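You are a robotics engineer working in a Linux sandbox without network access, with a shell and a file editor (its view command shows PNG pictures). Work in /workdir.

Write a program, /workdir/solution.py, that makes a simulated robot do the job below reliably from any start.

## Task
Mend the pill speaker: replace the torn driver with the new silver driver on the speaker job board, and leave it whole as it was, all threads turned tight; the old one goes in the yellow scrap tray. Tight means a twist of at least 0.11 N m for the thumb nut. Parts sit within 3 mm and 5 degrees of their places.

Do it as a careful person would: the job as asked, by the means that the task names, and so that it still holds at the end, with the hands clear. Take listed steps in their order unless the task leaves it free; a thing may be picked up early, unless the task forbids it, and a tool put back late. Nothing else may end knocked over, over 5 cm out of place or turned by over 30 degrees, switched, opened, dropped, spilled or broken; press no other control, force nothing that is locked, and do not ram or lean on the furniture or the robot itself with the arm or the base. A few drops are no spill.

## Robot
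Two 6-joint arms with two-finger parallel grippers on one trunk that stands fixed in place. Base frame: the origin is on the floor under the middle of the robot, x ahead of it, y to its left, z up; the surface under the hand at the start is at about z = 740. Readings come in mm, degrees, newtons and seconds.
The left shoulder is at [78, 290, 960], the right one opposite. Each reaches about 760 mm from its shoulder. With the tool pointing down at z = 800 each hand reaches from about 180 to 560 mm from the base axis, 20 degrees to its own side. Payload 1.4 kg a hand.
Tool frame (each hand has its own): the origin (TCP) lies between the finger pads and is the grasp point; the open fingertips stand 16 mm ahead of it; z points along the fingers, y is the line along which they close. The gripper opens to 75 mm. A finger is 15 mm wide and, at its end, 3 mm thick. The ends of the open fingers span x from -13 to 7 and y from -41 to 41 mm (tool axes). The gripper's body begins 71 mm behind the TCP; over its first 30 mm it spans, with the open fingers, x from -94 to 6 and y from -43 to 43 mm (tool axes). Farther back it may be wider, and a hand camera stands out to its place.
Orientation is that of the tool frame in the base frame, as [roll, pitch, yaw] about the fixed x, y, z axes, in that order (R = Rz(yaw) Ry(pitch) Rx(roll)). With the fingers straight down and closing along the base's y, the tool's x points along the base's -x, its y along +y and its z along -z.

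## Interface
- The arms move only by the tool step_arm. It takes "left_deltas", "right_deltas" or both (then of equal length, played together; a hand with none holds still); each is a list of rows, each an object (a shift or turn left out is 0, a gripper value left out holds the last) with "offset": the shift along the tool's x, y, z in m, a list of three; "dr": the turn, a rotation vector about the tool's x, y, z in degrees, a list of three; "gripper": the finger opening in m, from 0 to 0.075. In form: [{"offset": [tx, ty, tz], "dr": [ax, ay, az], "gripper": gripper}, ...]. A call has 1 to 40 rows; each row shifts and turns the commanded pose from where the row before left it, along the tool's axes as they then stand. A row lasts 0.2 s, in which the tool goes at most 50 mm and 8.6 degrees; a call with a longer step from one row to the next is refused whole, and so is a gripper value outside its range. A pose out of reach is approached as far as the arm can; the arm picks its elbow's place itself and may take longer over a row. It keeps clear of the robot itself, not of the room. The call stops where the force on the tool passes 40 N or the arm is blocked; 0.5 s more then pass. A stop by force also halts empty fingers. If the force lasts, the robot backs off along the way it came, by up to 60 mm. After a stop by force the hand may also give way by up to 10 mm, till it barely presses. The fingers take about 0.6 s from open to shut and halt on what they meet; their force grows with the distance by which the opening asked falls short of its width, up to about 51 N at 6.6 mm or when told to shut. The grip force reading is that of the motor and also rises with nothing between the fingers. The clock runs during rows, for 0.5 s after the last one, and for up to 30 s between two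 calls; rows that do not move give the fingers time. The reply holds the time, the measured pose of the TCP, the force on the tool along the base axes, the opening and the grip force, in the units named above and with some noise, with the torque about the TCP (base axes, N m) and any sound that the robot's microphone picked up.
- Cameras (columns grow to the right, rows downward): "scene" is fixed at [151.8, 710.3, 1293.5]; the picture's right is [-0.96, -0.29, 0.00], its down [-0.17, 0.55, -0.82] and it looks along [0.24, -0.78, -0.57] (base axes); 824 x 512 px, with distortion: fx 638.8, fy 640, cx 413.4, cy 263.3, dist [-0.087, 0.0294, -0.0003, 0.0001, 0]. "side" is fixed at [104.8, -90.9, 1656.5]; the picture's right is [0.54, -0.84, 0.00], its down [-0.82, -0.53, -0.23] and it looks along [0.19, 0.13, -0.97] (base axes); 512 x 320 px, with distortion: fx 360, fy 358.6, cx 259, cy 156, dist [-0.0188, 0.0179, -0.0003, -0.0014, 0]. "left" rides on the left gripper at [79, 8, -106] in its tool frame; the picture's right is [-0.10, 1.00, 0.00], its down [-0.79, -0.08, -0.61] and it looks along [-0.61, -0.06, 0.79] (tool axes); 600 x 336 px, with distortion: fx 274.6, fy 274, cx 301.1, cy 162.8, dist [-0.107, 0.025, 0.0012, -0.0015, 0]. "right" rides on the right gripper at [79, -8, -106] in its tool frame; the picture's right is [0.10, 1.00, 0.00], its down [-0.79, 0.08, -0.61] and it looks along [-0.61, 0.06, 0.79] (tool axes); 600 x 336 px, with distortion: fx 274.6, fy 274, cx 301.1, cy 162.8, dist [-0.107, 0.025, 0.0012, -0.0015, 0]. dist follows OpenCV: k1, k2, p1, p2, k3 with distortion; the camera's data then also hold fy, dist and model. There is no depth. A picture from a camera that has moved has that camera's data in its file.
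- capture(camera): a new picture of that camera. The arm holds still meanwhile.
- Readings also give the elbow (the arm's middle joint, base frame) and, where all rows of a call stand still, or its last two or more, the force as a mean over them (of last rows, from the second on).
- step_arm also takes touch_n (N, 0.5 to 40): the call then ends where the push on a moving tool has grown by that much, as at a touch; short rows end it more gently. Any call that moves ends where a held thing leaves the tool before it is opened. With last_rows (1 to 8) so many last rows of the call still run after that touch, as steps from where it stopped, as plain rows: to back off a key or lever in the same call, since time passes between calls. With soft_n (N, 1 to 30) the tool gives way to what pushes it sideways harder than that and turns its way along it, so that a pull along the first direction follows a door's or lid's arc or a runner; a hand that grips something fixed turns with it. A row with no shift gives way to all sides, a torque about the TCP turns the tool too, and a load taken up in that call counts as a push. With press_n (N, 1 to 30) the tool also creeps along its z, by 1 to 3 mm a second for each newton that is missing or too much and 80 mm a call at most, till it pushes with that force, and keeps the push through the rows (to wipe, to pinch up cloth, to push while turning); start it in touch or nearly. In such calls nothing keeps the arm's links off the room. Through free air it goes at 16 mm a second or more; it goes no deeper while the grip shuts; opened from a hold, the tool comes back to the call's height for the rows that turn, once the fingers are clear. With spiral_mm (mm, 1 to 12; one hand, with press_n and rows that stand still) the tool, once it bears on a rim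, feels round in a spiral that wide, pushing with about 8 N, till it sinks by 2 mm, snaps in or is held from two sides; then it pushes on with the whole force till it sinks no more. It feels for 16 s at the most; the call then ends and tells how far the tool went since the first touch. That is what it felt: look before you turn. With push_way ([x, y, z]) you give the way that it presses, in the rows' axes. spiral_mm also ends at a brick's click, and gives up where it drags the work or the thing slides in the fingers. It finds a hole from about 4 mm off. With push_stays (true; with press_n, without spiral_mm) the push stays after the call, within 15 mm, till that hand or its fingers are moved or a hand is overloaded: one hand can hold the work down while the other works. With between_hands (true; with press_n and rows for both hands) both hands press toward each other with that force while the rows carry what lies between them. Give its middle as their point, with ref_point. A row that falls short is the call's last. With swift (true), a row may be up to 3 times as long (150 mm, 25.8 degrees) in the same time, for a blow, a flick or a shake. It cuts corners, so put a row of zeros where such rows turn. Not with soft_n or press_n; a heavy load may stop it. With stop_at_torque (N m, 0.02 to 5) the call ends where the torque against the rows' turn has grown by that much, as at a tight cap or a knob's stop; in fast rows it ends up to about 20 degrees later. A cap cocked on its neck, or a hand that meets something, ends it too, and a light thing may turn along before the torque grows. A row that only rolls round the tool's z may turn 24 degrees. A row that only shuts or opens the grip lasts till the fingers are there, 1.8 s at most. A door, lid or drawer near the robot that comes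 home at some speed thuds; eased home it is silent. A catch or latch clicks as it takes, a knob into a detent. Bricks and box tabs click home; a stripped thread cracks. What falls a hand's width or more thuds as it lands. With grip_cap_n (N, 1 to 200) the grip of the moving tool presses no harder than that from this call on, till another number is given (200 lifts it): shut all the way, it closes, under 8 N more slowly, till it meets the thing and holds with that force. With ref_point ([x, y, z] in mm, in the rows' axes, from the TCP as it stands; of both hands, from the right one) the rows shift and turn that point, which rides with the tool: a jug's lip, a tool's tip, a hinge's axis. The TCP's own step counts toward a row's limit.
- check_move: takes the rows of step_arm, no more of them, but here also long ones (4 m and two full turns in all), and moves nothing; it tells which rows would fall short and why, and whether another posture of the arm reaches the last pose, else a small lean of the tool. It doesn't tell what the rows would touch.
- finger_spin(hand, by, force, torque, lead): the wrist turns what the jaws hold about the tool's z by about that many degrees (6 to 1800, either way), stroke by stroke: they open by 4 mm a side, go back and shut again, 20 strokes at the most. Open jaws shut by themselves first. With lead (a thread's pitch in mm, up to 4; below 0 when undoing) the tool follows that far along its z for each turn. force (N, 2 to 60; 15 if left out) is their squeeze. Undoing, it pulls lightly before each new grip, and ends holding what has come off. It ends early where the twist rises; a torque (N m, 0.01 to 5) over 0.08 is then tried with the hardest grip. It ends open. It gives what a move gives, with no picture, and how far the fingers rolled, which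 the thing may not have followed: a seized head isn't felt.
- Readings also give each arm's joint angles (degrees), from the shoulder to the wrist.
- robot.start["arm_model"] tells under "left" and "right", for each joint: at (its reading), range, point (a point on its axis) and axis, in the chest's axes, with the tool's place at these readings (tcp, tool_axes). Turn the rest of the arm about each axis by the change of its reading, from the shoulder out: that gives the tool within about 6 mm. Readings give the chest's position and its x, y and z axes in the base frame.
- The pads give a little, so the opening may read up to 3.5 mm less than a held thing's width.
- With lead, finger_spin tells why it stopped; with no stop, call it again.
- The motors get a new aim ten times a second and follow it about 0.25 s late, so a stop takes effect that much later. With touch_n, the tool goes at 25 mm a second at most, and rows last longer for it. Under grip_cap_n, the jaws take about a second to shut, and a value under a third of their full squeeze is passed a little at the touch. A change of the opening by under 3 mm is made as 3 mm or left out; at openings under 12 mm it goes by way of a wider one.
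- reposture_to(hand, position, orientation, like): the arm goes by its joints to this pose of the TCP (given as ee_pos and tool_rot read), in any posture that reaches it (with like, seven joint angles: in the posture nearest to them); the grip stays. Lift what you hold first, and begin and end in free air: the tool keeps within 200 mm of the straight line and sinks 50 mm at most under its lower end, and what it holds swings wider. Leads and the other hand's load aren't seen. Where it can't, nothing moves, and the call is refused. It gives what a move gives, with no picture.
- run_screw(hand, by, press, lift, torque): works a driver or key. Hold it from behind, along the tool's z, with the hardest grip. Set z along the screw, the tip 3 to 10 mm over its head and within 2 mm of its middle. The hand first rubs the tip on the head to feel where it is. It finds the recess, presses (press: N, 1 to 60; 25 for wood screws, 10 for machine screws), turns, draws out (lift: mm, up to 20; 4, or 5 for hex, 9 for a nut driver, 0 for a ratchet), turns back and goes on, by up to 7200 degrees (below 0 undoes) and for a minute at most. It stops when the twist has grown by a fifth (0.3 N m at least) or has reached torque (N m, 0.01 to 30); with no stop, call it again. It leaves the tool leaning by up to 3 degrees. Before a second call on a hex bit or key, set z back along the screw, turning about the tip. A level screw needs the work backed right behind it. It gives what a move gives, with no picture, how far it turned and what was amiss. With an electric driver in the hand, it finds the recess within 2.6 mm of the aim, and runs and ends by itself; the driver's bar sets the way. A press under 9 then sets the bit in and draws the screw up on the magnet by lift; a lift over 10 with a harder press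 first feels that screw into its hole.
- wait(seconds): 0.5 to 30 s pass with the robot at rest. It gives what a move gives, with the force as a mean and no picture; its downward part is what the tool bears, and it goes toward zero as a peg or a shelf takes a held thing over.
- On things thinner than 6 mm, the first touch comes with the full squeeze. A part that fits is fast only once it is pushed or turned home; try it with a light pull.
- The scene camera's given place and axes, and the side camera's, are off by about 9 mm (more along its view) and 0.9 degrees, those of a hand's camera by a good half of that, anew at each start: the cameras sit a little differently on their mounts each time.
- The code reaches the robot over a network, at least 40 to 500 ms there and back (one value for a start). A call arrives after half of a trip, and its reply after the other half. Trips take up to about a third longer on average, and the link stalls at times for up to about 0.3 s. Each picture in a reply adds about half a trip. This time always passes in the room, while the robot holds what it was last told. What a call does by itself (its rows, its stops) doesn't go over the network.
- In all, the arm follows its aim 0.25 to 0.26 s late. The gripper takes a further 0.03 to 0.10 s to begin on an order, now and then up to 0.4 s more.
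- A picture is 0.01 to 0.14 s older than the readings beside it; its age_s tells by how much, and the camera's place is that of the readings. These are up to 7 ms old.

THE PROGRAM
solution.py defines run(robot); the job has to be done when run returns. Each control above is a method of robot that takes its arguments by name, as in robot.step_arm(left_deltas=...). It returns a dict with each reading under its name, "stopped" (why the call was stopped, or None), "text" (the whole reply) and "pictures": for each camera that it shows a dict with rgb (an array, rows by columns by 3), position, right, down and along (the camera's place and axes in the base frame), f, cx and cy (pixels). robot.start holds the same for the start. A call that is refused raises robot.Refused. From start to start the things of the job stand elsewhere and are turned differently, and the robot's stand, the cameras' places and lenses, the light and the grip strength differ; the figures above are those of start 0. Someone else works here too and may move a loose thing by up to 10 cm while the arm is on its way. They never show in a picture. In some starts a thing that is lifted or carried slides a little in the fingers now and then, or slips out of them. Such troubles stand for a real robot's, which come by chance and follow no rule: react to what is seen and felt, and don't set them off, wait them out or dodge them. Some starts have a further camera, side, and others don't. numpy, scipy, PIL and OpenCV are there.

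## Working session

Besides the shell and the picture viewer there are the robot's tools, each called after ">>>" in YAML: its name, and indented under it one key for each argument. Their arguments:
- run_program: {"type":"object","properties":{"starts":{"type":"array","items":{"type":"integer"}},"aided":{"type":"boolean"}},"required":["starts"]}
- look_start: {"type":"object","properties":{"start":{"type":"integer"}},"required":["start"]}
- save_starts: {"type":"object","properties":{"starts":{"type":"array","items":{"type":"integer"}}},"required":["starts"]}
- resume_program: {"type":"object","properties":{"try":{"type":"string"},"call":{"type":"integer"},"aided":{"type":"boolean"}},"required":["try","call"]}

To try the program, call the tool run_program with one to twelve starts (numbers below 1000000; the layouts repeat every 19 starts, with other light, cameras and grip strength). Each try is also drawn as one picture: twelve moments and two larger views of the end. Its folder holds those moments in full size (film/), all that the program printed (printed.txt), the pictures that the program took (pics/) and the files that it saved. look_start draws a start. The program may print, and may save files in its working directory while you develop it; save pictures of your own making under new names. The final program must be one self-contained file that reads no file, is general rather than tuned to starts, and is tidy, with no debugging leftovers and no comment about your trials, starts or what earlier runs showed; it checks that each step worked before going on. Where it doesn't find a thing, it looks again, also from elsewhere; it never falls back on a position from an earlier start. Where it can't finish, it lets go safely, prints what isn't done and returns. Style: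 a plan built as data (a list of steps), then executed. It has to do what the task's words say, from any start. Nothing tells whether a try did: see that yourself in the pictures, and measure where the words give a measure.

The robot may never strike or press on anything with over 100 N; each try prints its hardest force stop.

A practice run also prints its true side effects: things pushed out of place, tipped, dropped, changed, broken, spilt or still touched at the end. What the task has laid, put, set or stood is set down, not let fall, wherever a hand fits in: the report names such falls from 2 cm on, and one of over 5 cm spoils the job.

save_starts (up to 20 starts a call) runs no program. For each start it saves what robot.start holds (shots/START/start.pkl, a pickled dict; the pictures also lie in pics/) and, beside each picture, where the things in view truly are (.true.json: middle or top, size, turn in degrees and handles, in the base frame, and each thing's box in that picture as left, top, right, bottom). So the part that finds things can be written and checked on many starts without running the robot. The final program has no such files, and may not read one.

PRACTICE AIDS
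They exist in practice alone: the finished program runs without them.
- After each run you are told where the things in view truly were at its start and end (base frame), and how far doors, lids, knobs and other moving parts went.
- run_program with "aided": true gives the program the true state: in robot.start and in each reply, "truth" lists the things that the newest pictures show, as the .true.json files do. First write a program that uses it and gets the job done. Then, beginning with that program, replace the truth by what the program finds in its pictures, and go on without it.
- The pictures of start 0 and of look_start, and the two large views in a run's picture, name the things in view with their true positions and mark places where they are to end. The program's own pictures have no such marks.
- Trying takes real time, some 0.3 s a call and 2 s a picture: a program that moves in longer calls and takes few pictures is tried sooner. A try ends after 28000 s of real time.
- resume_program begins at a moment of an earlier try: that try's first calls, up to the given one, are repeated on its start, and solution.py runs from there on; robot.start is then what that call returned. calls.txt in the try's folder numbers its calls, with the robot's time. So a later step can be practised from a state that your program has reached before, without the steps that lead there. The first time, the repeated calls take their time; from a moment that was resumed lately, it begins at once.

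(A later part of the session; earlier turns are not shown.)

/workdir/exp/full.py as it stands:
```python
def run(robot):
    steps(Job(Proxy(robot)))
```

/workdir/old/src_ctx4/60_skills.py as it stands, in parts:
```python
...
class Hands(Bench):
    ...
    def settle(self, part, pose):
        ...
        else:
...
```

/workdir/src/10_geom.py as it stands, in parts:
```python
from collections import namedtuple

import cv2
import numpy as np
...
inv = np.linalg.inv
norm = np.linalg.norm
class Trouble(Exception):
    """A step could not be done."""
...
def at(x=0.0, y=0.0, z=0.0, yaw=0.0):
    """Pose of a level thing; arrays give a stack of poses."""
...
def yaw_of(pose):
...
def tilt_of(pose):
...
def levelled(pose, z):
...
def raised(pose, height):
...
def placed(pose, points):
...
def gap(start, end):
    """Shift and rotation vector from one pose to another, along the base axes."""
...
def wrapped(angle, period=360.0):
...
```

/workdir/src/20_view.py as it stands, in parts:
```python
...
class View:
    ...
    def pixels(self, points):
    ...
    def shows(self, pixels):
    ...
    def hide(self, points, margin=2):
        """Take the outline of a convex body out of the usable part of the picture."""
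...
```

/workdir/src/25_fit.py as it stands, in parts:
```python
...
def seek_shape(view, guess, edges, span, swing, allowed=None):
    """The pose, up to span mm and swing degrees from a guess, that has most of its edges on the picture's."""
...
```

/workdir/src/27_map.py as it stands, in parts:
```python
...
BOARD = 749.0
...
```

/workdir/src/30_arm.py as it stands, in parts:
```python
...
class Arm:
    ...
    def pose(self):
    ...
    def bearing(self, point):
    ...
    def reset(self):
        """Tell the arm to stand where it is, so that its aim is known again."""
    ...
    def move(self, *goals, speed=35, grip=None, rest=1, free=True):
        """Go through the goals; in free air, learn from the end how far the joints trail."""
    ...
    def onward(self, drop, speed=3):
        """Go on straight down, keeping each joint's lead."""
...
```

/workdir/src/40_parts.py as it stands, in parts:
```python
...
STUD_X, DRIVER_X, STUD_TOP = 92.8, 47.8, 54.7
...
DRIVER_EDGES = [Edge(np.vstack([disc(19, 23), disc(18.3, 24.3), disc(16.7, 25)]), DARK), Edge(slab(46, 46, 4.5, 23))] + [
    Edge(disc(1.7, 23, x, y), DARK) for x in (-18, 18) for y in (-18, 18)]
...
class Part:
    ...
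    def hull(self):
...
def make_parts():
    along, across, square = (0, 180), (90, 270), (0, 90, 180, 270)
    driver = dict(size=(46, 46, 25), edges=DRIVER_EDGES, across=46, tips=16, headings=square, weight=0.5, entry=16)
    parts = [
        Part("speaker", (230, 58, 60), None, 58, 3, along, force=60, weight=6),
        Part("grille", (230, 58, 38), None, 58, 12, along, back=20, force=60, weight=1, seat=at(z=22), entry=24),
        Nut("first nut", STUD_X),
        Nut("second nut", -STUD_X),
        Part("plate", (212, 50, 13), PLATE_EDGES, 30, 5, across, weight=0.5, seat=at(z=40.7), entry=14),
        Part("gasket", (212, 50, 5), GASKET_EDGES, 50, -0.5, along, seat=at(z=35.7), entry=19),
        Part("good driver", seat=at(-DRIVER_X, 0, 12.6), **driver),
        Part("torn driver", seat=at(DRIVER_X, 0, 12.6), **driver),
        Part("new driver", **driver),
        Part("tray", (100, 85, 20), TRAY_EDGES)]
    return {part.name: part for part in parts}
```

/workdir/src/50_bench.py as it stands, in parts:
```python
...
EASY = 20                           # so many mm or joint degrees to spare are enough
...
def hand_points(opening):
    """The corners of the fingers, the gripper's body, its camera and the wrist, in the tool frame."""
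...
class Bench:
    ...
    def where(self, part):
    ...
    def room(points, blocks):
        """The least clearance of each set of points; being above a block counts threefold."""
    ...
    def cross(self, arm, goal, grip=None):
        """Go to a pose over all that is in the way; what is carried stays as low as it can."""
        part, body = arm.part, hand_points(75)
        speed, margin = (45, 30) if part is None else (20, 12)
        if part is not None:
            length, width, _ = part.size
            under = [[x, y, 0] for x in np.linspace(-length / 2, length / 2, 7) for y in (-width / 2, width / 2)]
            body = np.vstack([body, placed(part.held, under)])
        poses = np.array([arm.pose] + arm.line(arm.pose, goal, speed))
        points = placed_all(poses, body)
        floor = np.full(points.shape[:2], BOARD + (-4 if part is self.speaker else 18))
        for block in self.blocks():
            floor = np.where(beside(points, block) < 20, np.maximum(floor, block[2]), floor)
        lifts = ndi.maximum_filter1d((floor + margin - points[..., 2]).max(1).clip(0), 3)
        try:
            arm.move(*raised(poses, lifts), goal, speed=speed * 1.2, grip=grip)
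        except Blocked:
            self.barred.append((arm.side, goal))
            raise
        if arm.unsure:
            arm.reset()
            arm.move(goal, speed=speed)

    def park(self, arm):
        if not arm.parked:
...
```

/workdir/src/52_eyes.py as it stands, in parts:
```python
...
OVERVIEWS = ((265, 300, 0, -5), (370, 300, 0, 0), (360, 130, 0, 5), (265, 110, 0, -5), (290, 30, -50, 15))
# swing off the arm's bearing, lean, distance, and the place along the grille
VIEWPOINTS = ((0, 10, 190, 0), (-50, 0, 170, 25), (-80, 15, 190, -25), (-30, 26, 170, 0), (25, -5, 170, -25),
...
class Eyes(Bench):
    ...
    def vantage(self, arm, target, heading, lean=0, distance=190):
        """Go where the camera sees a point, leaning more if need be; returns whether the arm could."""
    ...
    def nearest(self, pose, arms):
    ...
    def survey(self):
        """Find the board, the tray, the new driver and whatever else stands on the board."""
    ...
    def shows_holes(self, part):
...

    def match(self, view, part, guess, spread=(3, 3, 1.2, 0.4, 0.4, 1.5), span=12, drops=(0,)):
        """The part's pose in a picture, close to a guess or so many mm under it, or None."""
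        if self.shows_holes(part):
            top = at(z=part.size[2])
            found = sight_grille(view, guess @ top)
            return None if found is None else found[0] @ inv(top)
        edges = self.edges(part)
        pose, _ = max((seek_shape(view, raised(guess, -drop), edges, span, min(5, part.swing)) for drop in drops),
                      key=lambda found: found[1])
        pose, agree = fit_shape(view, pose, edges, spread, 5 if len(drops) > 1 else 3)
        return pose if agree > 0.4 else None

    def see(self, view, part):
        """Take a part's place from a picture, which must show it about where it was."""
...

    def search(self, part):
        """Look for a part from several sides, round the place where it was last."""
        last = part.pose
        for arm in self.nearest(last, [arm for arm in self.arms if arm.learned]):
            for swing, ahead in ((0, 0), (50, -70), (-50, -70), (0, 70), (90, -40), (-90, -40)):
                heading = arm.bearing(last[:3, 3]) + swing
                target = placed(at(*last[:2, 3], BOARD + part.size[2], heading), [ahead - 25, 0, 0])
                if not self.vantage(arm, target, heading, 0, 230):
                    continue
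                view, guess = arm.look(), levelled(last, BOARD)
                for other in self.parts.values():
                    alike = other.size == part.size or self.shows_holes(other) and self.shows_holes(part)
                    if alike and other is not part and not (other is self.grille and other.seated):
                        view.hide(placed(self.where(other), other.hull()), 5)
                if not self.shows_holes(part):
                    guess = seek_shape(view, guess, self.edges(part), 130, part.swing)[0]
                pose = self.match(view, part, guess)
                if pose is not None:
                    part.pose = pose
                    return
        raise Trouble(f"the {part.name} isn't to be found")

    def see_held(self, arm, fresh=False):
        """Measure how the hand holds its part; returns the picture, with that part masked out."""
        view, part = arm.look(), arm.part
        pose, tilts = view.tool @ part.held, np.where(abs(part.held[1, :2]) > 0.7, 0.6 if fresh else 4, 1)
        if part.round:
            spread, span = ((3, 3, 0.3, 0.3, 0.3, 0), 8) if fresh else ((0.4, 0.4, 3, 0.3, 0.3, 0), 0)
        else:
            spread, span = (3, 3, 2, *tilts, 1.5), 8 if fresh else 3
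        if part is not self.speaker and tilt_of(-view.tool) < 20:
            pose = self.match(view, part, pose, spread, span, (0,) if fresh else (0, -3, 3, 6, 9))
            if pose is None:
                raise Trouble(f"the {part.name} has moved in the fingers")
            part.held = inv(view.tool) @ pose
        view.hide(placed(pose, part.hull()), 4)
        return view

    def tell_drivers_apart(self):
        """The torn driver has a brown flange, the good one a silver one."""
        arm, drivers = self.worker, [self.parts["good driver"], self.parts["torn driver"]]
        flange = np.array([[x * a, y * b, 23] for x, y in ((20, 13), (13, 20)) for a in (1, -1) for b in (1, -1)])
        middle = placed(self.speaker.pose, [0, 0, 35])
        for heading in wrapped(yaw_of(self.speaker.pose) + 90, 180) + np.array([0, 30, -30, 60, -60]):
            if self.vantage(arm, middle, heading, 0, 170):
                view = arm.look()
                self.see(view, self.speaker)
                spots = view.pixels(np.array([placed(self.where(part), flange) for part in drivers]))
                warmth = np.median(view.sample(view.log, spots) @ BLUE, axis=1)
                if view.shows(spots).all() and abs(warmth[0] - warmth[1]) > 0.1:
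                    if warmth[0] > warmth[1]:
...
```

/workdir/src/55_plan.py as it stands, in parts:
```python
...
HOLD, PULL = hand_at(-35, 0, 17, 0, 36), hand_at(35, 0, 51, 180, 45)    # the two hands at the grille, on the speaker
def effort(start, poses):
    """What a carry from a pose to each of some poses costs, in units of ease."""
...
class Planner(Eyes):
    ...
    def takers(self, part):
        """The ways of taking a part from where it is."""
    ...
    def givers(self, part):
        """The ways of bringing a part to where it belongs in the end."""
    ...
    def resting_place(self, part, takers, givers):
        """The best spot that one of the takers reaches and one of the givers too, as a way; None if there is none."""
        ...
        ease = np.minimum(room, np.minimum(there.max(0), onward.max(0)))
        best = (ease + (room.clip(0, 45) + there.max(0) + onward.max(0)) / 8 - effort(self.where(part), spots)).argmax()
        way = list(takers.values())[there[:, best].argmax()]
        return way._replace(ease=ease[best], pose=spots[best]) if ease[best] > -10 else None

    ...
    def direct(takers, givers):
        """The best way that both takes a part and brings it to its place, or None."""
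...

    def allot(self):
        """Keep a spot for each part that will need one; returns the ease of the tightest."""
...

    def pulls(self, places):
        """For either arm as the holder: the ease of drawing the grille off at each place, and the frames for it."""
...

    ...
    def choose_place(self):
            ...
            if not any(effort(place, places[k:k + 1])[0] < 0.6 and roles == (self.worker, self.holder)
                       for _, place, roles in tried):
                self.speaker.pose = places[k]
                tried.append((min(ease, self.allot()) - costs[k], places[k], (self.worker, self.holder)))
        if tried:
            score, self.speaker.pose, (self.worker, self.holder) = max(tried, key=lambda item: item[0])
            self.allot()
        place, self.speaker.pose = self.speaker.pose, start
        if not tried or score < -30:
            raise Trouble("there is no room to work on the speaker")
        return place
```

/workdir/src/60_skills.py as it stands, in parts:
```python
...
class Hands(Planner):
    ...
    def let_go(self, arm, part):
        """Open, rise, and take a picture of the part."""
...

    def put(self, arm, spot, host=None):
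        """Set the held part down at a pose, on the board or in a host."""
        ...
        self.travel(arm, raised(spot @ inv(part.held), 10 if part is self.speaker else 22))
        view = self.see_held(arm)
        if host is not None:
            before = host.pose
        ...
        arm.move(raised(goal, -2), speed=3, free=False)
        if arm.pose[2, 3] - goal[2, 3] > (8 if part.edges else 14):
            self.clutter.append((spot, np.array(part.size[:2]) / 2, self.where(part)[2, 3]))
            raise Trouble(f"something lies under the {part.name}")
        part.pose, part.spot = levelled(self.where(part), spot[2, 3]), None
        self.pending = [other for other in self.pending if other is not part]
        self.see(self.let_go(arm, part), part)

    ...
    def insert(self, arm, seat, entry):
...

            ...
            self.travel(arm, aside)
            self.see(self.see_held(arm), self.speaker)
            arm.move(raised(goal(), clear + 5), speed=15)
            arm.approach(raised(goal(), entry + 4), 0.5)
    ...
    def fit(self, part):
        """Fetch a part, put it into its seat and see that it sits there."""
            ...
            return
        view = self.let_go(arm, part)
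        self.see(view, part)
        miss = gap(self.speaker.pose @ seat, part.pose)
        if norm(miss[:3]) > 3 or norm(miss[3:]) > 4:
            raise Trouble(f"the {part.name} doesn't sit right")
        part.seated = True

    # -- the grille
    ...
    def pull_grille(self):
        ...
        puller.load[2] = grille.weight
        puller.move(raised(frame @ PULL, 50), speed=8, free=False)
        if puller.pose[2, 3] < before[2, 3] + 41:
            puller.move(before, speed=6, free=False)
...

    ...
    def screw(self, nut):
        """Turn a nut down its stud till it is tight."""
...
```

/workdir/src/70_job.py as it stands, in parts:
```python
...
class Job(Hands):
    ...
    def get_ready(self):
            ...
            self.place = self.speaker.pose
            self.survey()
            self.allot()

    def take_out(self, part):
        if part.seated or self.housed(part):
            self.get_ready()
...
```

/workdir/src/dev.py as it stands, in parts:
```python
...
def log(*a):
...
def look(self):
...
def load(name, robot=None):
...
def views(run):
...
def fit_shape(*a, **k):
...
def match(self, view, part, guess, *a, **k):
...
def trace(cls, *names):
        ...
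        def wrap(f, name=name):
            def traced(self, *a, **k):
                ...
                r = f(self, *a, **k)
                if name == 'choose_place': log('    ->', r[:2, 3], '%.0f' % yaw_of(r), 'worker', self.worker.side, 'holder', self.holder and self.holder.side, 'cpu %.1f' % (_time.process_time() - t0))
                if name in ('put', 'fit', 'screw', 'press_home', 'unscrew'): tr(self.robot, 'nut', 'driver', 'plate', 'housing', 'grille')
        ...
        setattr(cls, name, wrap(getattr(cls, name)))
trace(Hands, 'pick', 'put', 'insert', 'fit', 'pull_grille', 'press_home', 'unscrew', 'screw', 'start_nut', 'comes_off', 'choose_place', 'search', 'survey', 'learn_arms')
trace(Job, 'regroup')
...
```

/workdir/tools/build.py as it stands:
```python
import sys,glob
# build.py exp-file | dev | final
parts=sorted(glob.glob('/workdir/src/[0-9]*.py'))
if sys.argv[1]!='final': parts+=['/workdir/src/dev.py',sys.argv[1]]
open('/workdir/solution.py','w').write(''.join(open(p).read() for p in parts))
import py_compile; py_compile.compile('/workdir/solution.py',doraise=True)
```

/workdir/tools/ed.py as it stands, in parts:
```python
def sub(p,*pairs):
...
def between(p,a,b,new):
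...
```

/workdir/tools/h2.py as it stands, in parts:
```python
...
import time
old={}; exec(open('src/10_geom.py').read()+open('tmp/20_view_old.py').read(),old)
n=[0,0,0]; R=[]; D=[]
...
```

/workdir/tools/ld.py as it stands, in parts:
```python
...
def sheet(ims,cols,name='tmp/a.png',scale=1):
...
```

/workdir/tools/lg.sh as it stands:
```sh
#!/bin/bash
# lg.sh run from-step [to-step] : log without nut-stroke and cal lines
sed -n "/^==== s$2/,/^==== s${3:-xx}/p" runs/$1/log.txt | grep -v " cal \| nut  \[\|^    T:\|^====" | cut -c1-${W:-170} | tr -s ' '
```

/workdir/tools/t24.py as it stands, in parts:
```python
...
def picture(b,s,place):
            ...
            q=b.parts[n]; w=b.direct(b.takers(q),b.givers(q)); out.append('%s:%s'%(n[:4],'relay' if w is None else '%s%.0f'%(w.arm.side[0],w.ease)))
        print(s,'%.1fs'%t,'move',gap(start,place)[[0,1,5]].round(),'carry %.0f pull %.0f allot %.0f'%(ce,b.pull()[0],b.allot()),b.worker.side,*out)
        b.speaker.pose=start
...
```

```bash
cd /workdir; cat > tools/p1.py <<'E'
import sys
N=__name__; __name__='x'; exec(open('tools/t24.py').read())
ims=[]
for s in sys.argv[2:]:
    b=load('runs/%s/%s.pkl'%(sys.argv[1],s)); ims.append(picture(b,0,b.speaker.pose))
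    for q in b.pending:
        t,g=b.takers(q),b.givers(q); w=b.resting_place(q,t,g)
        print(s,q.name,{k:round(v.ease) for k,v in t.items()},{k:round(v.ease) for k,v in g.items()},None if w is None else (round(w.ease),w.pose[:2,3]),None if q.spot is None else q.spot[:2,3])
sheet(ims,len(ims),scale=1.2)
E
python tools/p1.py 033_start18 s04 s05 s07 | grep -v nut | cut -c1-220
```

```text
s04 grille {'pull': 20} {('left', 0, 0): 2, ('left', 180, 0): 20} (20, array([328.5, 344.5])) [328.5 344.5]
s04 gasket {('left', 0, 0): 5, ('left', 180, 0): 20} {('left', 0, 0): 5, ('left', 180, 0): 20} (18, array([268.5, -30.5])) [268.5 -30.5]
s04 plate {('left', 270, 0): 20} {('left', 270, 0): 20} None None
s04 torn driver {('left', 0, 0): 12, ('left', 180, 0): 20} {('left', 0, 0): 20, ('left', 0, 15): 16, ('left', 0, 28): 13, ('left', 90, 0): 20, ('left', 90, 15): 16, ('left', 90, 28): 13, ('left', 180, 0): 20, ('left', 18
s04 new driver {('left', 0, 0): 15, ('left', 0, 15): 16, ('left', 0, 28): 13, ('left', 180, 0): 9, ('left', 180, 15): -3, ('left', 270, 0): 20, ('left', 270, 15): 16, ('left', 270, 28): 13} {('left', 0, 0): 20, ('left', 
s05 gasket {('left', 0, 0): 5, ('left', 180, 0): 20} {('left', 0, 0): 5, ('left', 180, 0): 20} (18, array([268.5, -30.5])) [268.5 -30.5]
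s05 plate {('left', 270, 0): 20} {('left', 270, 0): 20} None None
s05 torn driver {('left', 0, 0): 12, ('left', 180, 0): 20} {('left', 0, 0): 20, ('left', 0, 15): 16, ('left', 0, 28): 13, ('left', 90, 0): 20, ('left', 90, 15): 16, ('left', 90, 28): 13, ('left', 180, 0): 20, ('left', 18
s05 new driver {('left', 0, 0): 15, ('left', 0, 15): 15, ('left', 0, 28): 12, ('left', 180, 0): 9, ('left', 180, 15): -3, ('left', 270, 0): 20, ('left', 270, 15): 16, ('left', 270, 28): 13} {('left', 0, 0): 20, ('left', 
s07 gasket {('left', 0, 0): 2, ('left', 180, 0): 20} {('left', 0, 0): 2, ('left', 180, 0): 20} (18, array([268.5, -30.5])) [268.5 -30.5]
s07 plate {('left', 270, 0): 20} {('left', 270, 0): 20} None None
s07 torn driver {('left', 0, 0): 9, ('left', 180, 0): 20} {('left', 0, 0): 20, ('left', 0, 15): 16, ('left', 0, 28): 13, ('left', 90, 0): 20, ('left', 90, 15): 16, ('left', 90, 28): 13, ('left', 180, 0): 20, ('left', 180
s07 new driver {('left', 0, 0): 15, ('left', 0, 15): 15, ('left', 0, 28): 12, ('left', 180, 0): 9, ('left', 180, 15): -3, ('left', 270, 0): 20, ('left', 270, 15): 16, ('left', 270, 28): 13} {('left', 0, 0): 20, ('left', 
```

View /workdir/tmp/a.png

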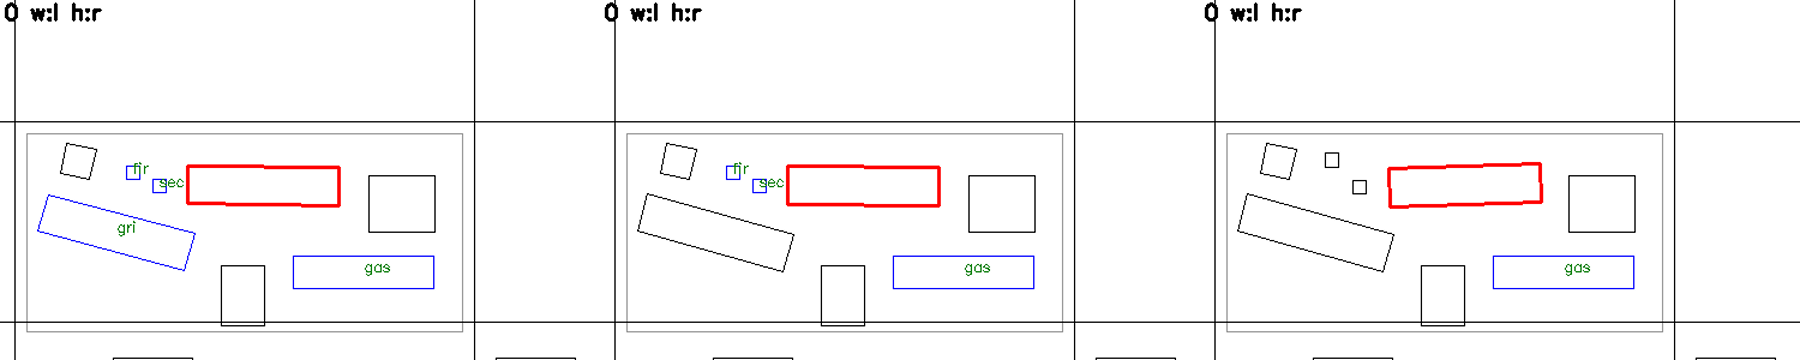

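```bash
cd /workdir; for s in 0 5 11; do echo == $s; tools/lg.sh 033_start$s 11 14 | grep -v "search\|survey\|regroup" | head -$([ $s = 5 ] && echo 40 || echo 16); done
```

```text
== 0
# put the new driver in
 fit c371 t832 new driver
 pick c371 t832 new driver left ease 12
 c373 l new driver [327.7 262.1 749.8] 96.9 d [ 2.7 1.4 0.8 -0. -0.1 0.2] ag 0.85
 c378 l new driver (held) [327.7 261.3 750.2] 96.5 d [-0.2 0. 0.3 -0.1 -0.1 -0.5] ag 0.75
 insert c379 t847 left [47.8 0. 12.6] -90
 c381 l new driver (held) [341.2 202.3 829.3] 2.6 d [ 0.1 0.1 -0. 0.2 -0.3 -0. ] ag 0.79
 c381 l speaker [401.1 167.7 748.7] 92.5 d [ 0.4 -0.7 -0.3 0. 0.1 -0. ] ag 0.88
 c386 l new driver (held) [399.9 216.4 782.5] 2.7 d [-0. 0.9 0.2 -3. 0.2 0.3] ag 0.67
 c392 l new driver [398.4 217.7 764.5] 2.7 d [-0.6 -0.4 -0.2 0. 0. 0. ] ag 0.82
 TROUBLE the new driver doesn't sit right @ _run_code:88/<module>:75/put_in:1770/fit:1524
 c398 l speaker [399.9 168.1 748.9] 92.3 d [-1.2 0.4 -0.1 -0.1 -0. -0.2] ag 0.94
 c401 r grille [375.1 -48.7 747.5] 119.7 d [-0. -0.7 -1.5 -0.1 -0.1 -0. ] ag 0.00
 c408 l plate [359.1 342.7 749.3] 179.5 d [-2.1 -1.2 0.3 -0. 0.1 0. ] ag 0.71
 c410 l gasket [284.1 181.4 748.7] 120.3 d [-0.5 0.3 -0.3 0.2 0. 0.1] ag 1.00
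 c413 r torn driver [ 296.5 -111.8 749.7] -151.7 d [-0.7 -0.4 0.7 0.1 -0. 0.3] ag 0.86
== 5
# put the new driver in
 fit c305 t714 new driver
 pick c305 t714 new driver left ease 20
 c307 l new driver [465.3 362.8 749.8] 79.0 d [ 1.9 1.1 0.8 0.1 -0.1 -0.2] ag 0.72
 c313 l new driver (held) [464. 365. 750.7] 79.0 d [ 0.3 2. 0.9 0.1 -0. -0.1] ag 0.82
 insert c314 t734 left [47.8 0. 12.6] 180
 c316 l new driver (held) [344.1 166.5 827. ] -88.6 d [ 0. 0.2 0.5 -0.2 0.2 -0.2] ag 0.77
 c316 l speaker [405.8 128.4 748. ] 91.7 d [-0.9 -0.3 -1. 0.2 0.1 0.2] ag 0.90
 c320 l new driver (held) [404.9 177. 781.1] -88.4 d [-0.1 0.3 0.3 0.3 0.2 -0.1] ag 0.77
 c326 l new driver [405.3 176.4 763.4] -88.0 d [ 0. 0.2 0.5 -0. 0.1 0.2] ag 0.86
# put the gasket back
 fit c326 t758 gasket
 pick c326 t758 gasket left ease 20
 c328 l gasket [312.7 347.5 748.9] 91.1 d [-0. 0.2 -0. 0.2 0. 0. ] ag 0.74
 c332 l gasket (held) [314.3 348.6 749.7] 91.3 d [0.1 1.9 1.1 0.2 0.4 0.2] ag 0.80
 insert c333 t771 left [ 0. 0. 35.7] 0
 c335 l gasket (held) [339.2 116.9 816.4] 91.3 d [-0.2 0.4 0.4 0.6 0.5 -0.2] ag 0.72
 c335 l speaker [405.2 127.1 748.3] 91.6 d [-0.6 -1.3 -0.7 0.3 -0. -0.1] ag 0.71
 c338 l gasket (held) [406.1 126.6 805.1] 91.7 d [ 0.2 -0.7 -1.1 -0.1 -0.3 -0. ] ag 0.78
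 c344 l gasket [406.1 127.4 786. ] 91.5 d [ 0.5 1. 0.7 0.1 0. -0.1] ag 0.75
# put the clamp plate back
 fit c344 t791 plate
 pick c344 t791 plate left ease 20
 c346 l plate [485.5 124.2 749.1] 91.0 d [-0.1 -0.6 -0.4 0. -0.2 -0. ] ag 0.68
 c353 l plate (held) [485.6 123.8 748.3] 90.9 d [-0. -0.2 -0.4 -0.1 -0.2 -0.1] ag 0.76
 insert c354 t814 left [ 0. 0. 40.7] 0
 c356 l plate (held) [445.9 129.2 818.6] 91.6 d [ 0.1 0.2 -0. -0.1 -0.3 0. ] ag 0.78
 c356 l speaker [405.8 127.2 749.9] 91.4 d [ 0.5 0.1 0.9 -0.1 0.1 -0.2] ag 0.55
 c364 l plate (held) [405.3 128.2 808.2] 91.6 d [ 0. -0.1 0. 0. 0. -0. ] ag 0.79
 c370 l plate [406.1 128.3 789.6] 91.7 d [-0.7 0.4 0.3 0. -0.2 0.2] ag 0.59
== 11
# put the new driver in
 fit c316 t699 new driver
 pick c316 t699 new driver left ease 20
 c319 l new driver [419. 293.4 749.7] 122.1 d [ 1.5 0.4 0.7 -0.1 0. 0.2] ag 0.64
 c323 l new driver (held) [418.5 293.2 749.6] 121.9 d [ 0.3 -0.1 -0.2 0. 0. -0.3] ag 0.89
 insert c324 t715 left [47.8 0. 12.6] 0
 c326 l new driver (held) [274.6 214.4 821.6] 106.0 d [-0. 0.2 0.1 0.1 0.1 -0.2] ag 0.84
 c326 l speaker [347.4 194.9 748.2] 106.6 d [-0.7 -1.3 -0.8 0.1 0.2 0.4] ag 0.81
 c330 l new driver (held) [332.6 242.9 783.2] 106.5 d [-0.6 2.1 1.6 -1.7 -0.5 -0.1] ag 0.61
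 c337 l new driver [332.8 242.4 764.4] 106.8 d [-0.5 -2.1 -0.5 -0.1 -0. 0.1] ag 0.91
 TROUBLE the new driver doesn't sit right @ _run_code:88/<module>:75/put_in:1770/fit:1524
 c343 l speaker [347.2 195.6 748.7] 106.5 d [ 0.2 -0.8 -0.3 -0.1 -0. -0.1] ag 0.91
 c345 l grille [475.6 86. 749.2] 90.8 d [-0.2 -1. 0.2 -0. -0.3 -0.2] ag 0.00
 c351 l plate [317.5 353.5 749.2] -179.1 d [-0.1 -0.2 0.2 -0. 0.1 0.1] ag 0.80
 c354 r gasket [282.2 -98.6 748.1] 121.5 d [ 0.4 0.1 -0.9 0. -0.1 0.3] ag 1.00
 c356 r torn driver [ 431.5 -109.2 749.5] 126.3 d [ 0.5 -0.9 0.5 0. -0.1 -0.2] ag 0.76
```

```bash
cd /workdir; cat > tools/d1.py <<'E'
exec(open('tools/ld.py').read())
for run,cs in (('033_start0',(381,392,398)),('033_start11',(326,337,343)),('033_start5',(316,326,335))):
    V={v.call:v for v in views(run)}; b=load('runs/%s/s11.pkl'%run); F=load('runs/%s/fits.pkl'%run)
    sp=[f['pose'] for f in F if f['call']==cs[0] and f['name']=='speaker'][0]
    for c in cs:
        v=V[c]
        for n in ('good driver','new driver'):
            g=sp@b.parts[n].seat
            if v.shows(v.pixels(placed(g,b.parts[n].hull()))).mean()<0.7 or (n[0]=='n' and c==cs[0]): continue
            p,sc=seek_shape(v,g,DRIVER_EDGES,12,5); p,ag=fit_shape(v,p,DRIVER_EDGES,(3,3,5,3,3,3),5)
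            print(run,c,n,gap(g,p),'z %.1f sc %.2f ag %.2f'%(p[2,3]-749,sc,ag),[(t['name'][:4],t['centre'][2]) for t in v.truth if 'driver' in t['name'] and 'gas' not in t['name']])
E
python tools/d1.py; python tools/fs.py 033_start0 2 1.35 386 392; cp tmp/a.png tmp/a1.png;  python tools/fs.py 033_start11 2 1.35 330 337;  python -c "
import cv2,numpy as np
cv2.imwrite('tmp/a.png',np.vstack([cv2.imread('tmp/a1.png')[:380],cv2.imread('tmp/a.png')[:380]]))"
```

```text
033_start0 392 good driver [-0.75  2.15  1.06 -0.12 -0.16 -0.24] z 13.3 sc 0.81 ag 0.97 [('silv', 775.0), ('silv', 775.0)]
033_start0 392 new driver [-0.83  1.89  2.29  0.22  0.5   0.15] z 14.6 sc 0.83 ag 0.85 [('silv', 775.0), ('silv', 775.0)]
033_start0 398 good driver [-1.67  0.92  1.74 -0.5  -0.76 -0.09] z 14.0 sc 0.79 ag 1.00 [('silv', 775.0), ('silv', 775.0), ('torn', 766.0)]
033_start0 398 new driver [-1.96  0.65  2.16  0.12 -0.53  0.56] z 14.4 sc 0.81 ag 0.98 [('silv', 775.0), ('silv', 775.0), ('torn', 766.0)]
033_start11 337 good driver [-0.46  1.76  1.56 -0.34 -0.39 -0.21] z 13.3 sc 0.76 ag 0.98 [('silv', 775.0), ('silv', 775.0), ('torn', 766.0)]
033_start11 337 new driver [-0.81  0.74  2.06 -0.25  0.13  0.13] z 14.0 sc 0.82 ag 0.94 [('silv', 775.0), ('silv', 775.0), ('torn', 766.0)]
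033_start11 343 good driver [-0.75  1.18  2.08 -0.64 -0.63 -0.13] z 13.8 sc 0.79 ag 1.00 [('silv', 775.0), ('silv', 775.0), ('torn', 766.0)]
033_start11 343 new driver [-1.47  0.16  2.17  0.25 -0.43  0.58] z 14.1 sc 0.84 ag 0.98 [('silv', 775.0), ('silv', 775.0), ('torn', 766.0)]
033_start5 326 good driver [ 0.26  0.2   1.25 -0.74 -0.19  0.01] z 12.7 sc 0.71 ag 0.98 [('silv', 775.0), ('silv', 775.0), ('torn', 766.0)]
033_start5 326 new driver [ 0.57  0.33  2.94 -0.23  0.68  0.1 ] z 14.7 sc 0.80 ag 0.85 [('silv', 775.0), ('silv', 775.0), ('torn', 766.0)]
033_start5 335 good driver [-1.15 -0.52  1.35 -0.91  0.15 -0.16] z 12.8 sc 0.75 ag 0.91 [('silv', 775.0), ('silv', 775.0)]
```

View /workdir/tmp/a.png

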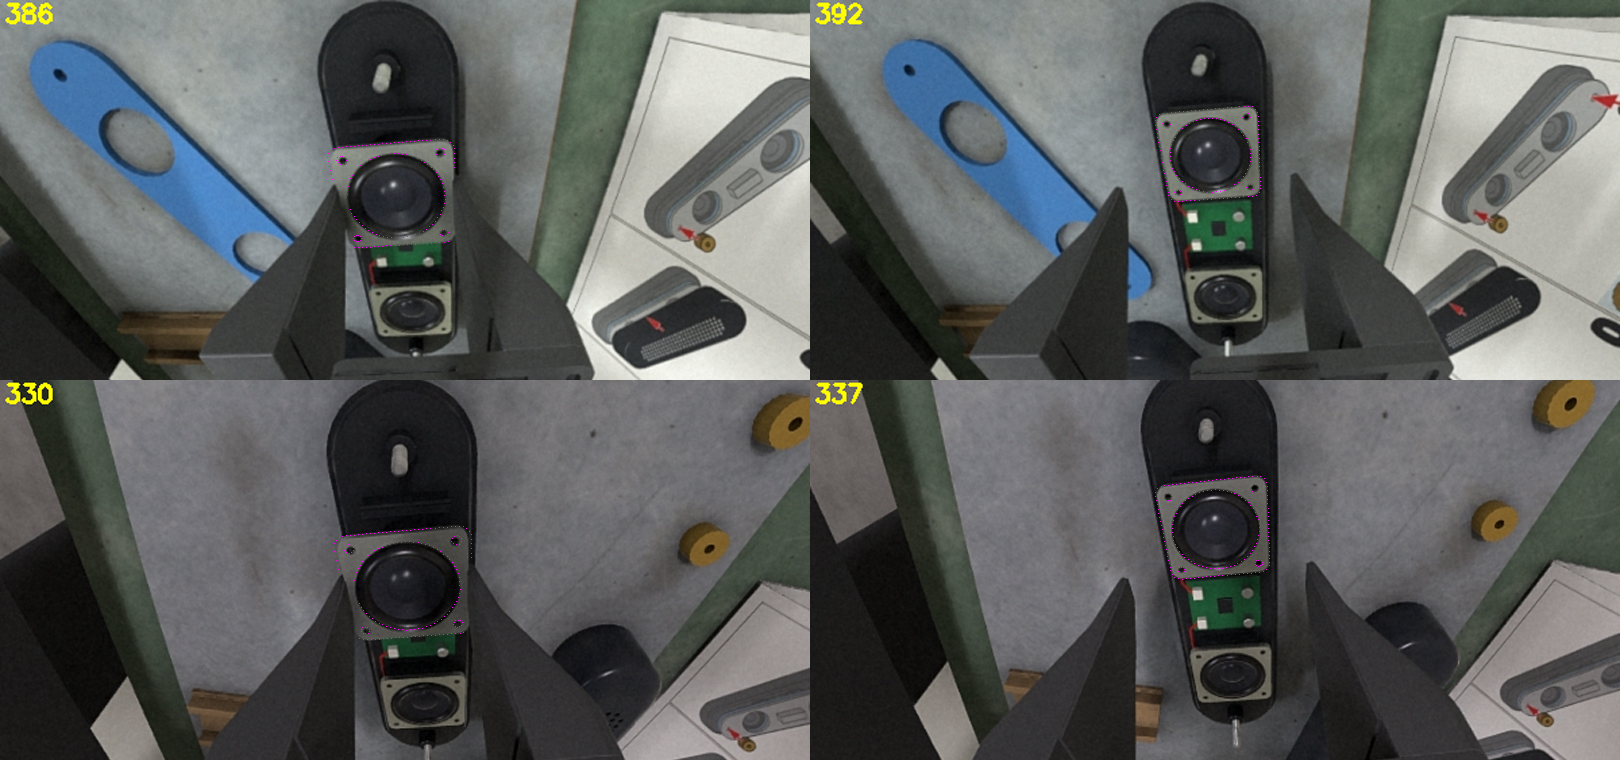

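```bash
cd /workdir; cat > tools/s1.py <<'E'
exec(open('tools/ld.py').read())
import time,re
from collections import defaultdict
R=defaultdict(list)
def seek(view,edges,swing,last,heights):
    out=[]
    for h in heights:
        pose,score=seek_shape(view,levelled(last,BOARD+h),edges,130,swing)
        pose,agree=fit_shape(view,pose,edges,(3,3,6,4,4,3),8)
        out.append((score*agree,score,agree,pose))
    return max(out,key=lambda o:o[0])
for run in ('033_start0','033_start11','033_start18','033_start5'):
    V={v.call:v for v in views(run)}; P=make_parts(); done=defaultdict(int)
    calls=[int(x) for x in re.findall(r'search c\d+ .*\n +c(\d+) ',open('runs/%s/log.txt'%run).read())]
    for f in load('runs/%s/fits.pkl'%run):
        if f['call'] not in calls or len(f['edges'])==1 and 'nut' not in f['name'] or done[f['name']]>0 or f['pose'] is None: continue
        done[f['name']]+=1; v=V[f['call']]; v.free=np.unpackbits(f['free'])[:336*600].reshape(336,600); q=P[f['name']]
        H=[0] if q.name=='speaker' else [0,14,28,42]
        t=time.time(); a=seek(v,f['edges'],q.swing,f['pose']@at(30,20,0,20),H); t=time.time()-t
        v.hide(placed(f['pose'],q.hull()),6); b=seek(v,f['edges'],q.swing,f['pose']@at(30,20,0,20),H)
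        print(run[4:],f['call'],q.name[:6],'%.1fs true %.2f %.2f'%(t,a[1],a[2]),gap(f['pose'],a[3]).round(),'| false %.2f %.2f'%b[1:3])
E
python tools/s1.py
```

```text
start0 67 new dr 1.1s true 0.60 0.97 [-1.  0.  2.  1. -1.  0.] | false 0.29 0.30
start0 398 speake 0.6s true 0.61 0.95 [ 0. -0. -1. -1. -0. -0.] | false 0.27 0.23
start0 403 first  0.1s true 0.76 0.85 [ 0.  0. -1. -0. -0. 20.] | false 0.13 0.00
start0 405 second 0.1s true 0.80 0.78 [ 0.  1. -1. -0. -0. 20.] | false 0.57 0.61
start0 408 plate 2.4s true 0.40 0.84 [ -75. -158.    2.    0.    1.  -59.] | false 0.40 0.84
start0 410 gasket 2.3s true 0.73 0.96 [ 0. -0.  0.  1. -1.  0.] | false 0.18 0.28
start0 413 torn d 0.7s true 0.57 0.86 [-1. -0.  2.  1.  0.  0.] | false 0.31 0.40
start11 343 speake 0.9s true 0.63 0.92 [ 0. -1. -1. -1.  0. -0.] | false 0.23 0.28
start11 347 first  0.1s true 0.77 0.96 [ 1. -0. -1. -0. -0. 20.] | false 0.25 0.48
start11 349 second 0.1s true 0.76 0.96 [ 0. -0. -1. -0. -0. 20.] | false 0.26 0.38
start11 351 plate 2.8s true 0.39 0.80 [-0. -0.  1. -0.  0.  0.] | false 0.50 0.54
start11 354 gasket 2.1s true 0.77 1.00 [ 0.  0. -0.  1. -1.  0.] | false 0.26 0.48
start11 356 torn d 0.5s true 0.55 0.81 [-0. -0.  2.  0. -1. -0.] | false 0.35 0.45
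start11 359 new dr 0.6s true 0.70 0.99 [-6.  2. 15.  0. -0.  0.] | false 0.30 0.33
start18 80 new dr 0.6s true 0.67 0.98 [-0.  0.  1.  0. -0.  0.] | false 0.32 0.45
start18 276 speake 0.7s true 0.56 0.53 [ 2. -0. -0. -0. -2. -0.] | false 0.25 0.36
start18 280 first  0.1s true 0.76 0.92 [ 1. -0. -1. -0. -0. 20.] | false 0.58 0.54
start18 282 second 0.1s true 0.78 0.88 [ 1. -0. -1. -0. -0. 20.] | false 0.61 0.55
start5 502 speake 0.7s true 0.60 0.56 [ 3.  1. -1.  2. -4.  1.] | false 0.39 0.37
start5 507 torn d 0.5s true 0.53 0.79 [-3. -3.  7. -1.  1. -0.] | false 0.33 0.42
```

```bash
cd /workdir; cat > tmp/e.py <<'E'
exec(open('tools/ed.py').read())
sub('40_parts.py','-DRIVER_X, 0, 12.6','-DRIVER_X, 0, 13.6','at(DRIVER_X, 0, 12.6','at(DRIVER_X, 0, 13.6','entry=16)','entry=15)')
sub('50_bench.py','''        part, body = arm.part, hand_points(75)
''','''        if arm.unsure:
            arm.reset()
        part, body = arm.part, hand_points(75)
''','''        if arm.unsure:
            arm.reset()
            arm.move(goal, speed=speed)

''','\n')
between('52_eyes.py','    def search(self, part):','    def tell_drivers_apart','''    def spot_in(self, view, part, last):
        """The part's pose in a picture, anywhere round a place and also on top of other things, or None."""
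        for other in self.parts.values():
            alike = np.allclose(other.size[:2], part.size[:2]) or part.round and other is self.tray
            if alike and other is not part and not (other.seated and other.long):
                view.hide(placed(self.where(other), other.hull()), 5)
        if self.shows_holes(part):
            return self.match(view, part, levelled(last, BOARD))
        edges, best = self.edges(part), (0.45 if part.round else 0.22, None)
        for height in (0,) if part is self.speaker else (0, 14, 28, 42):
            pose, score = seek_shape(view, levelled(last, BOARD + height), edges, 130, part.swing)
            pose, agree = fit_shape(view, pose, edges, (3, 3, 6, 5, 5, 3) if height else LEVEL, 8 if height else 5)
            if score * agree * (0.85 if height else 1) > best[0]:
                best = score * agree * (0.85 if height else 1), pose
        return best[1]

    def search(self, part):
        """Look for a part from several sides till two finds agree; the place where it was last counts as one."""
        finds = [part.pose]
        for arm in self.nearest(part.pose, [arm for arm in self.arms if arm.learned]):
            for swing, ahead in ((0, 0), (50, -30), (-50, -30), (0, 70), (90, -70), (-90, -70), (0, -70)):
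                heading = arm.bearing(part.pose[:3, 3]) + swing
                target = placed(at(*part.pose[:2, 3], BOARD + part.size[2], heading), [ahead - 25, 0, 0])
                pose = self.spot_in(arm.look(), part, part.pose) if self.vantage(arm, target, heading, 0, 230) else None
                if pose is not None:
                    if any(norm(gap(find, pose)[:3]) < 8 for find in finds):
                        part.pose, part.seen = pose, True
                        return True
                    finds.append(pose)
        return False

    def see_held(self, arm, fresh=False):
        """Measure how the hand holds its part; returns the picture, with that part masked out, and if it showed."""
        view, part = arm.look(), arm.part
        pose, tilts = view.tool @ part.held, np.where(abs(part.held[1, :2]) > 0.7, 0.6 if fresh else 3, 1)
        if part.round:
            spread, span = ((3, 3, 0.3, 0.3, 0.3, 0), 8) if fresh else ((0.4, 0.4, 3, 0.3, 0.3, 0), 0)
        else:
            spread, span = (3, 3, 2, *tilts, 1.5), 8 if fresh else 3
        found = None
        if part is not self.speaker:
            found = self.match(view, part, pose, spread, span, (0,) if fresh else (0, -3, 3, 6, 9))
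        if found is not None:
            part.held = inv(view.tool) @ found
        view.hide(placed(view.tool @ part.held, part.hull()), 4)
        return view, found is not None

    def sits(self, part):
        """Whether a loose part, as it was last seen, lies in its seat."""
        miss = inv(self.speaker.pose @ part.seat) @ part.pose
        return (abs(miss[:3, 3]) < 3.5).all() and tilt_of(miss) < 3.5 and abs(wrapped(yaw_of(miss), 2 * part.swing)) < 5

''')
sub('52_eyes.py','spread=(3, 3, 1.2, 0.4, 0.4, 1.5), span','spread=LEVEL, span','# swing off the','LEVEL = (3, 3, 1.2, 0.4, 0.4, 1.5)      # how far a thing that stands on the board may be off, along and about its axes\n# swing off the')
between('55_plan.py','    def allot(self):','    def pulls(','''    def allot(self, order):
        """Keep a spot for each part that will need one, in that order; returns the ease of the tightest."""
        routes = [(part, self.takers(part), self.givers(part)) for part in order]
        for _ in range(2):
            eases = [EASY]
            for part, takers, givers in routes:
                way = self.direct(takers, givers) if "driver" in part.name else None
                if way is None or way.ease < 6:
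                    way = self.resting_place(part, takers, givers)
                    part.spot = None if way is None else way.pose
                    eases.append(-90 if way is None else way.ease if part.long else way.ease + 10)
                else:
                    part.spot = None
            if min(eases) >= EASY - 2 or min(eases) < -10:
                break
        return min(eases)

    def keep_spots(self, spots=None):
        for part in self.pending:
            part.spot = spots and spots[part.name]

    def kept_spots(self):
        return {part.name: part.spot for part in self.pending}

    def reallot(self):
        """See that the kept spots still do, else allot them anew in other orders; returns the ease of the tightest."""
        long, small = ([part for part in self.pending if part.long == kind] for kind in (True, False))
        results = [(self.allot(self.pending), self.kept_spots())]
        for order in permutations(long):
            if results[-1][0] > 6:
                break
            self.keep_spots()
            results.append((self.allot([*order, *small]), self.kept_spots()))
        ease, spots = max(results, key=lambda result: result[0])
        self.keep_spots(spots)
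        return ease

''')
sub('55_plan.py','''        best = (ease + (room.clip(0, 45) + there.max(0) + onward.max(0)) / 8 - effort(self.where(part), spots)).argmax()
''','''        costs = effort(self.where(part), spots) + (0 if part.spot is None else effort(part.spot, spots).clip(0, 1.5))
        best = (ease + (room.clip(0, 45) + there.max(0) + onward.max(0)) / 8 - costs).argmax()
''','''                       for _, place, roles in tried):
                self.speaker.pose = places[k]
                tried.append((min(ease, self.allot()) - costs[k], places[k], (self.worker, self.holder)))
        if tried:
            score, self.speaker.pose, (self.worker, self.holder) = max(tried, key=lambda item: item[0])
            self.allot()
        place, self.speaker.pose = self.speaker.pose, start
        if not tried or score < -30:
            raise Trouble("there is no room to work on the speaker")
        return place''','''                       for _, place, roles, _ in tried):
                self.speaker.pose = places[k]
                self.keep_spots()
                ease = min(ease, self.allot(self.pending))
                tried.append((ease - costs[k], places[k], (self.worker, self.holder), self.kept_spots()))
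        self.speaker.pose = start
        if not tried:
            raise Trouble("there is no room to work on the speaker")
        _, place, (self.worker, self.holder), spots = max(tried, key=lambda item: item[0])
        self.keep_spots(spots)
        return place''')
sub('10_geom.py','from collections import namedtuple\n','from collections import namedtuple\nfrom itertools import permutations\n')
sub('60_skills.py','''        view = self.see_held(arm)
        if host''','''        view, shown = self.see_held(arm)
        if host''','(8 if part.edges else 14)','(8 if shown else 18)',
'''        part.pose, part.spot = levelled(self.where(part), spot[2, 3]), None
        self.pending = [other for other in self.pending if other is not part]
''','''        part.pose = levelled(self.where(part), spot[2, 3])
        self.settle(part)
''','''    def put(self, arm, spot''','''    def settle(self, part):
        """The part needs no spot kept for it any more."""
        part.spot, self.pending = None, [other for other in self.pending if other is not part]

    def put(self, arm, spot''',
'''            self.see(self.see_held(arm), self.speaker)
''','''            view, shown = self.see_held(arm)
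            if not shown:
                raise Trouble(f"the {part.name} has moved in the fingers")
            self.see(view, self.speaker)
''','''        view = self.let_go(arm, part)
        self.see(view, part)
        miss = gap(self.speaker.pose @ seat, part.pose)
        if norm(miss[:3]) > 3 or norm(miss[3:]) > 4:
            raise Trouble(f"the {part.name} doesn't sit right")
        part.seated = True
''','''        found = self.match(self.let_go(arm, part), part, self.speaker.pose @ seat, (3, 3, 2, 2, 2, 3))
        if found is not None:
            part.pose = found
        if found is None or not self.sits(part):
            raise Trouble(f"the {part.name} doesn't sit right")
''','''        puller.move(raised(frame @ PULL, 50), speed=8, free=False)
        if puller.pose[2, 3] < before[2, 3] + 41:''','''        lifted = raised(frame @ PULL, 50)
        puller.move(lifted, speed=8, free=False)
        if puller.pose[2, 3] < lifted[2, 3] - 13:''')
sub('70_job.py','''            self.survey()
            self.allot()
''','''            self.survey()
        if self.reallot() < -10:
            self.place = None
            raise Trouble("there is no room for the parts")
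''','''        if part.round:
            self.screw(part)
        elif not part.seated:
            self.fit(part)
''','''        if part.round:
            self.screw(part)
        elif not part.seated:
            if not self.sits(part):
                self.fit(part)
            part.seated = True
            self.settle(part)
''')
sub('dev.py',"'search', 'survey'","'search', 'survey', 'reallot'","if name == 'choose_place':","if name in ('search', 'reallot'): log('    ->', r, 'cpu %.1f' % (_time.process_time() - t0), *([a[0].pose[:3, 3], '%.0f' % yaw_of(a[0].pose)] if a else []))\n                if name == 'choose_place':")
E
python tmp/e.py; sed -i 's/b.allot()/b.reallot()/' tools/t24.py; python - <<'E'
exec(open('tools/ld.py').read())
import time
for s in ('s04','s07'):
    b=load('runs/033_start18/%s.pkl'%s); t=time.time(); print(b.reallot(), time.time()-t, {k:None if v is None else v[:2,3] for k,v in b.kept_spots().items()})
E
```

```text
7.758658025097972 8.154294967651367 {'grille': array([328.5, 344.5]), 'gasket': array([268.5, -75.5]), 'plate': array([313.5, 104.5]), 'torn driver': None, 'new driver': None, 'first nut': array([438.5, 319.5]), 'second nut': array([398.5, 279.5])}
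7.39575289212916 1.8922131061553955 {'gasket': array([268.5, -75.5]), 'plate': array([313.5,  74.5]), 'torn driver': None, 'new driver': None}
```

```bash
cd /workdir
python tools/build.py exp/full.py; python -m pyflakes solution.py 2>&1 | head
```

```text
python3.13: No module named pyflakes
```

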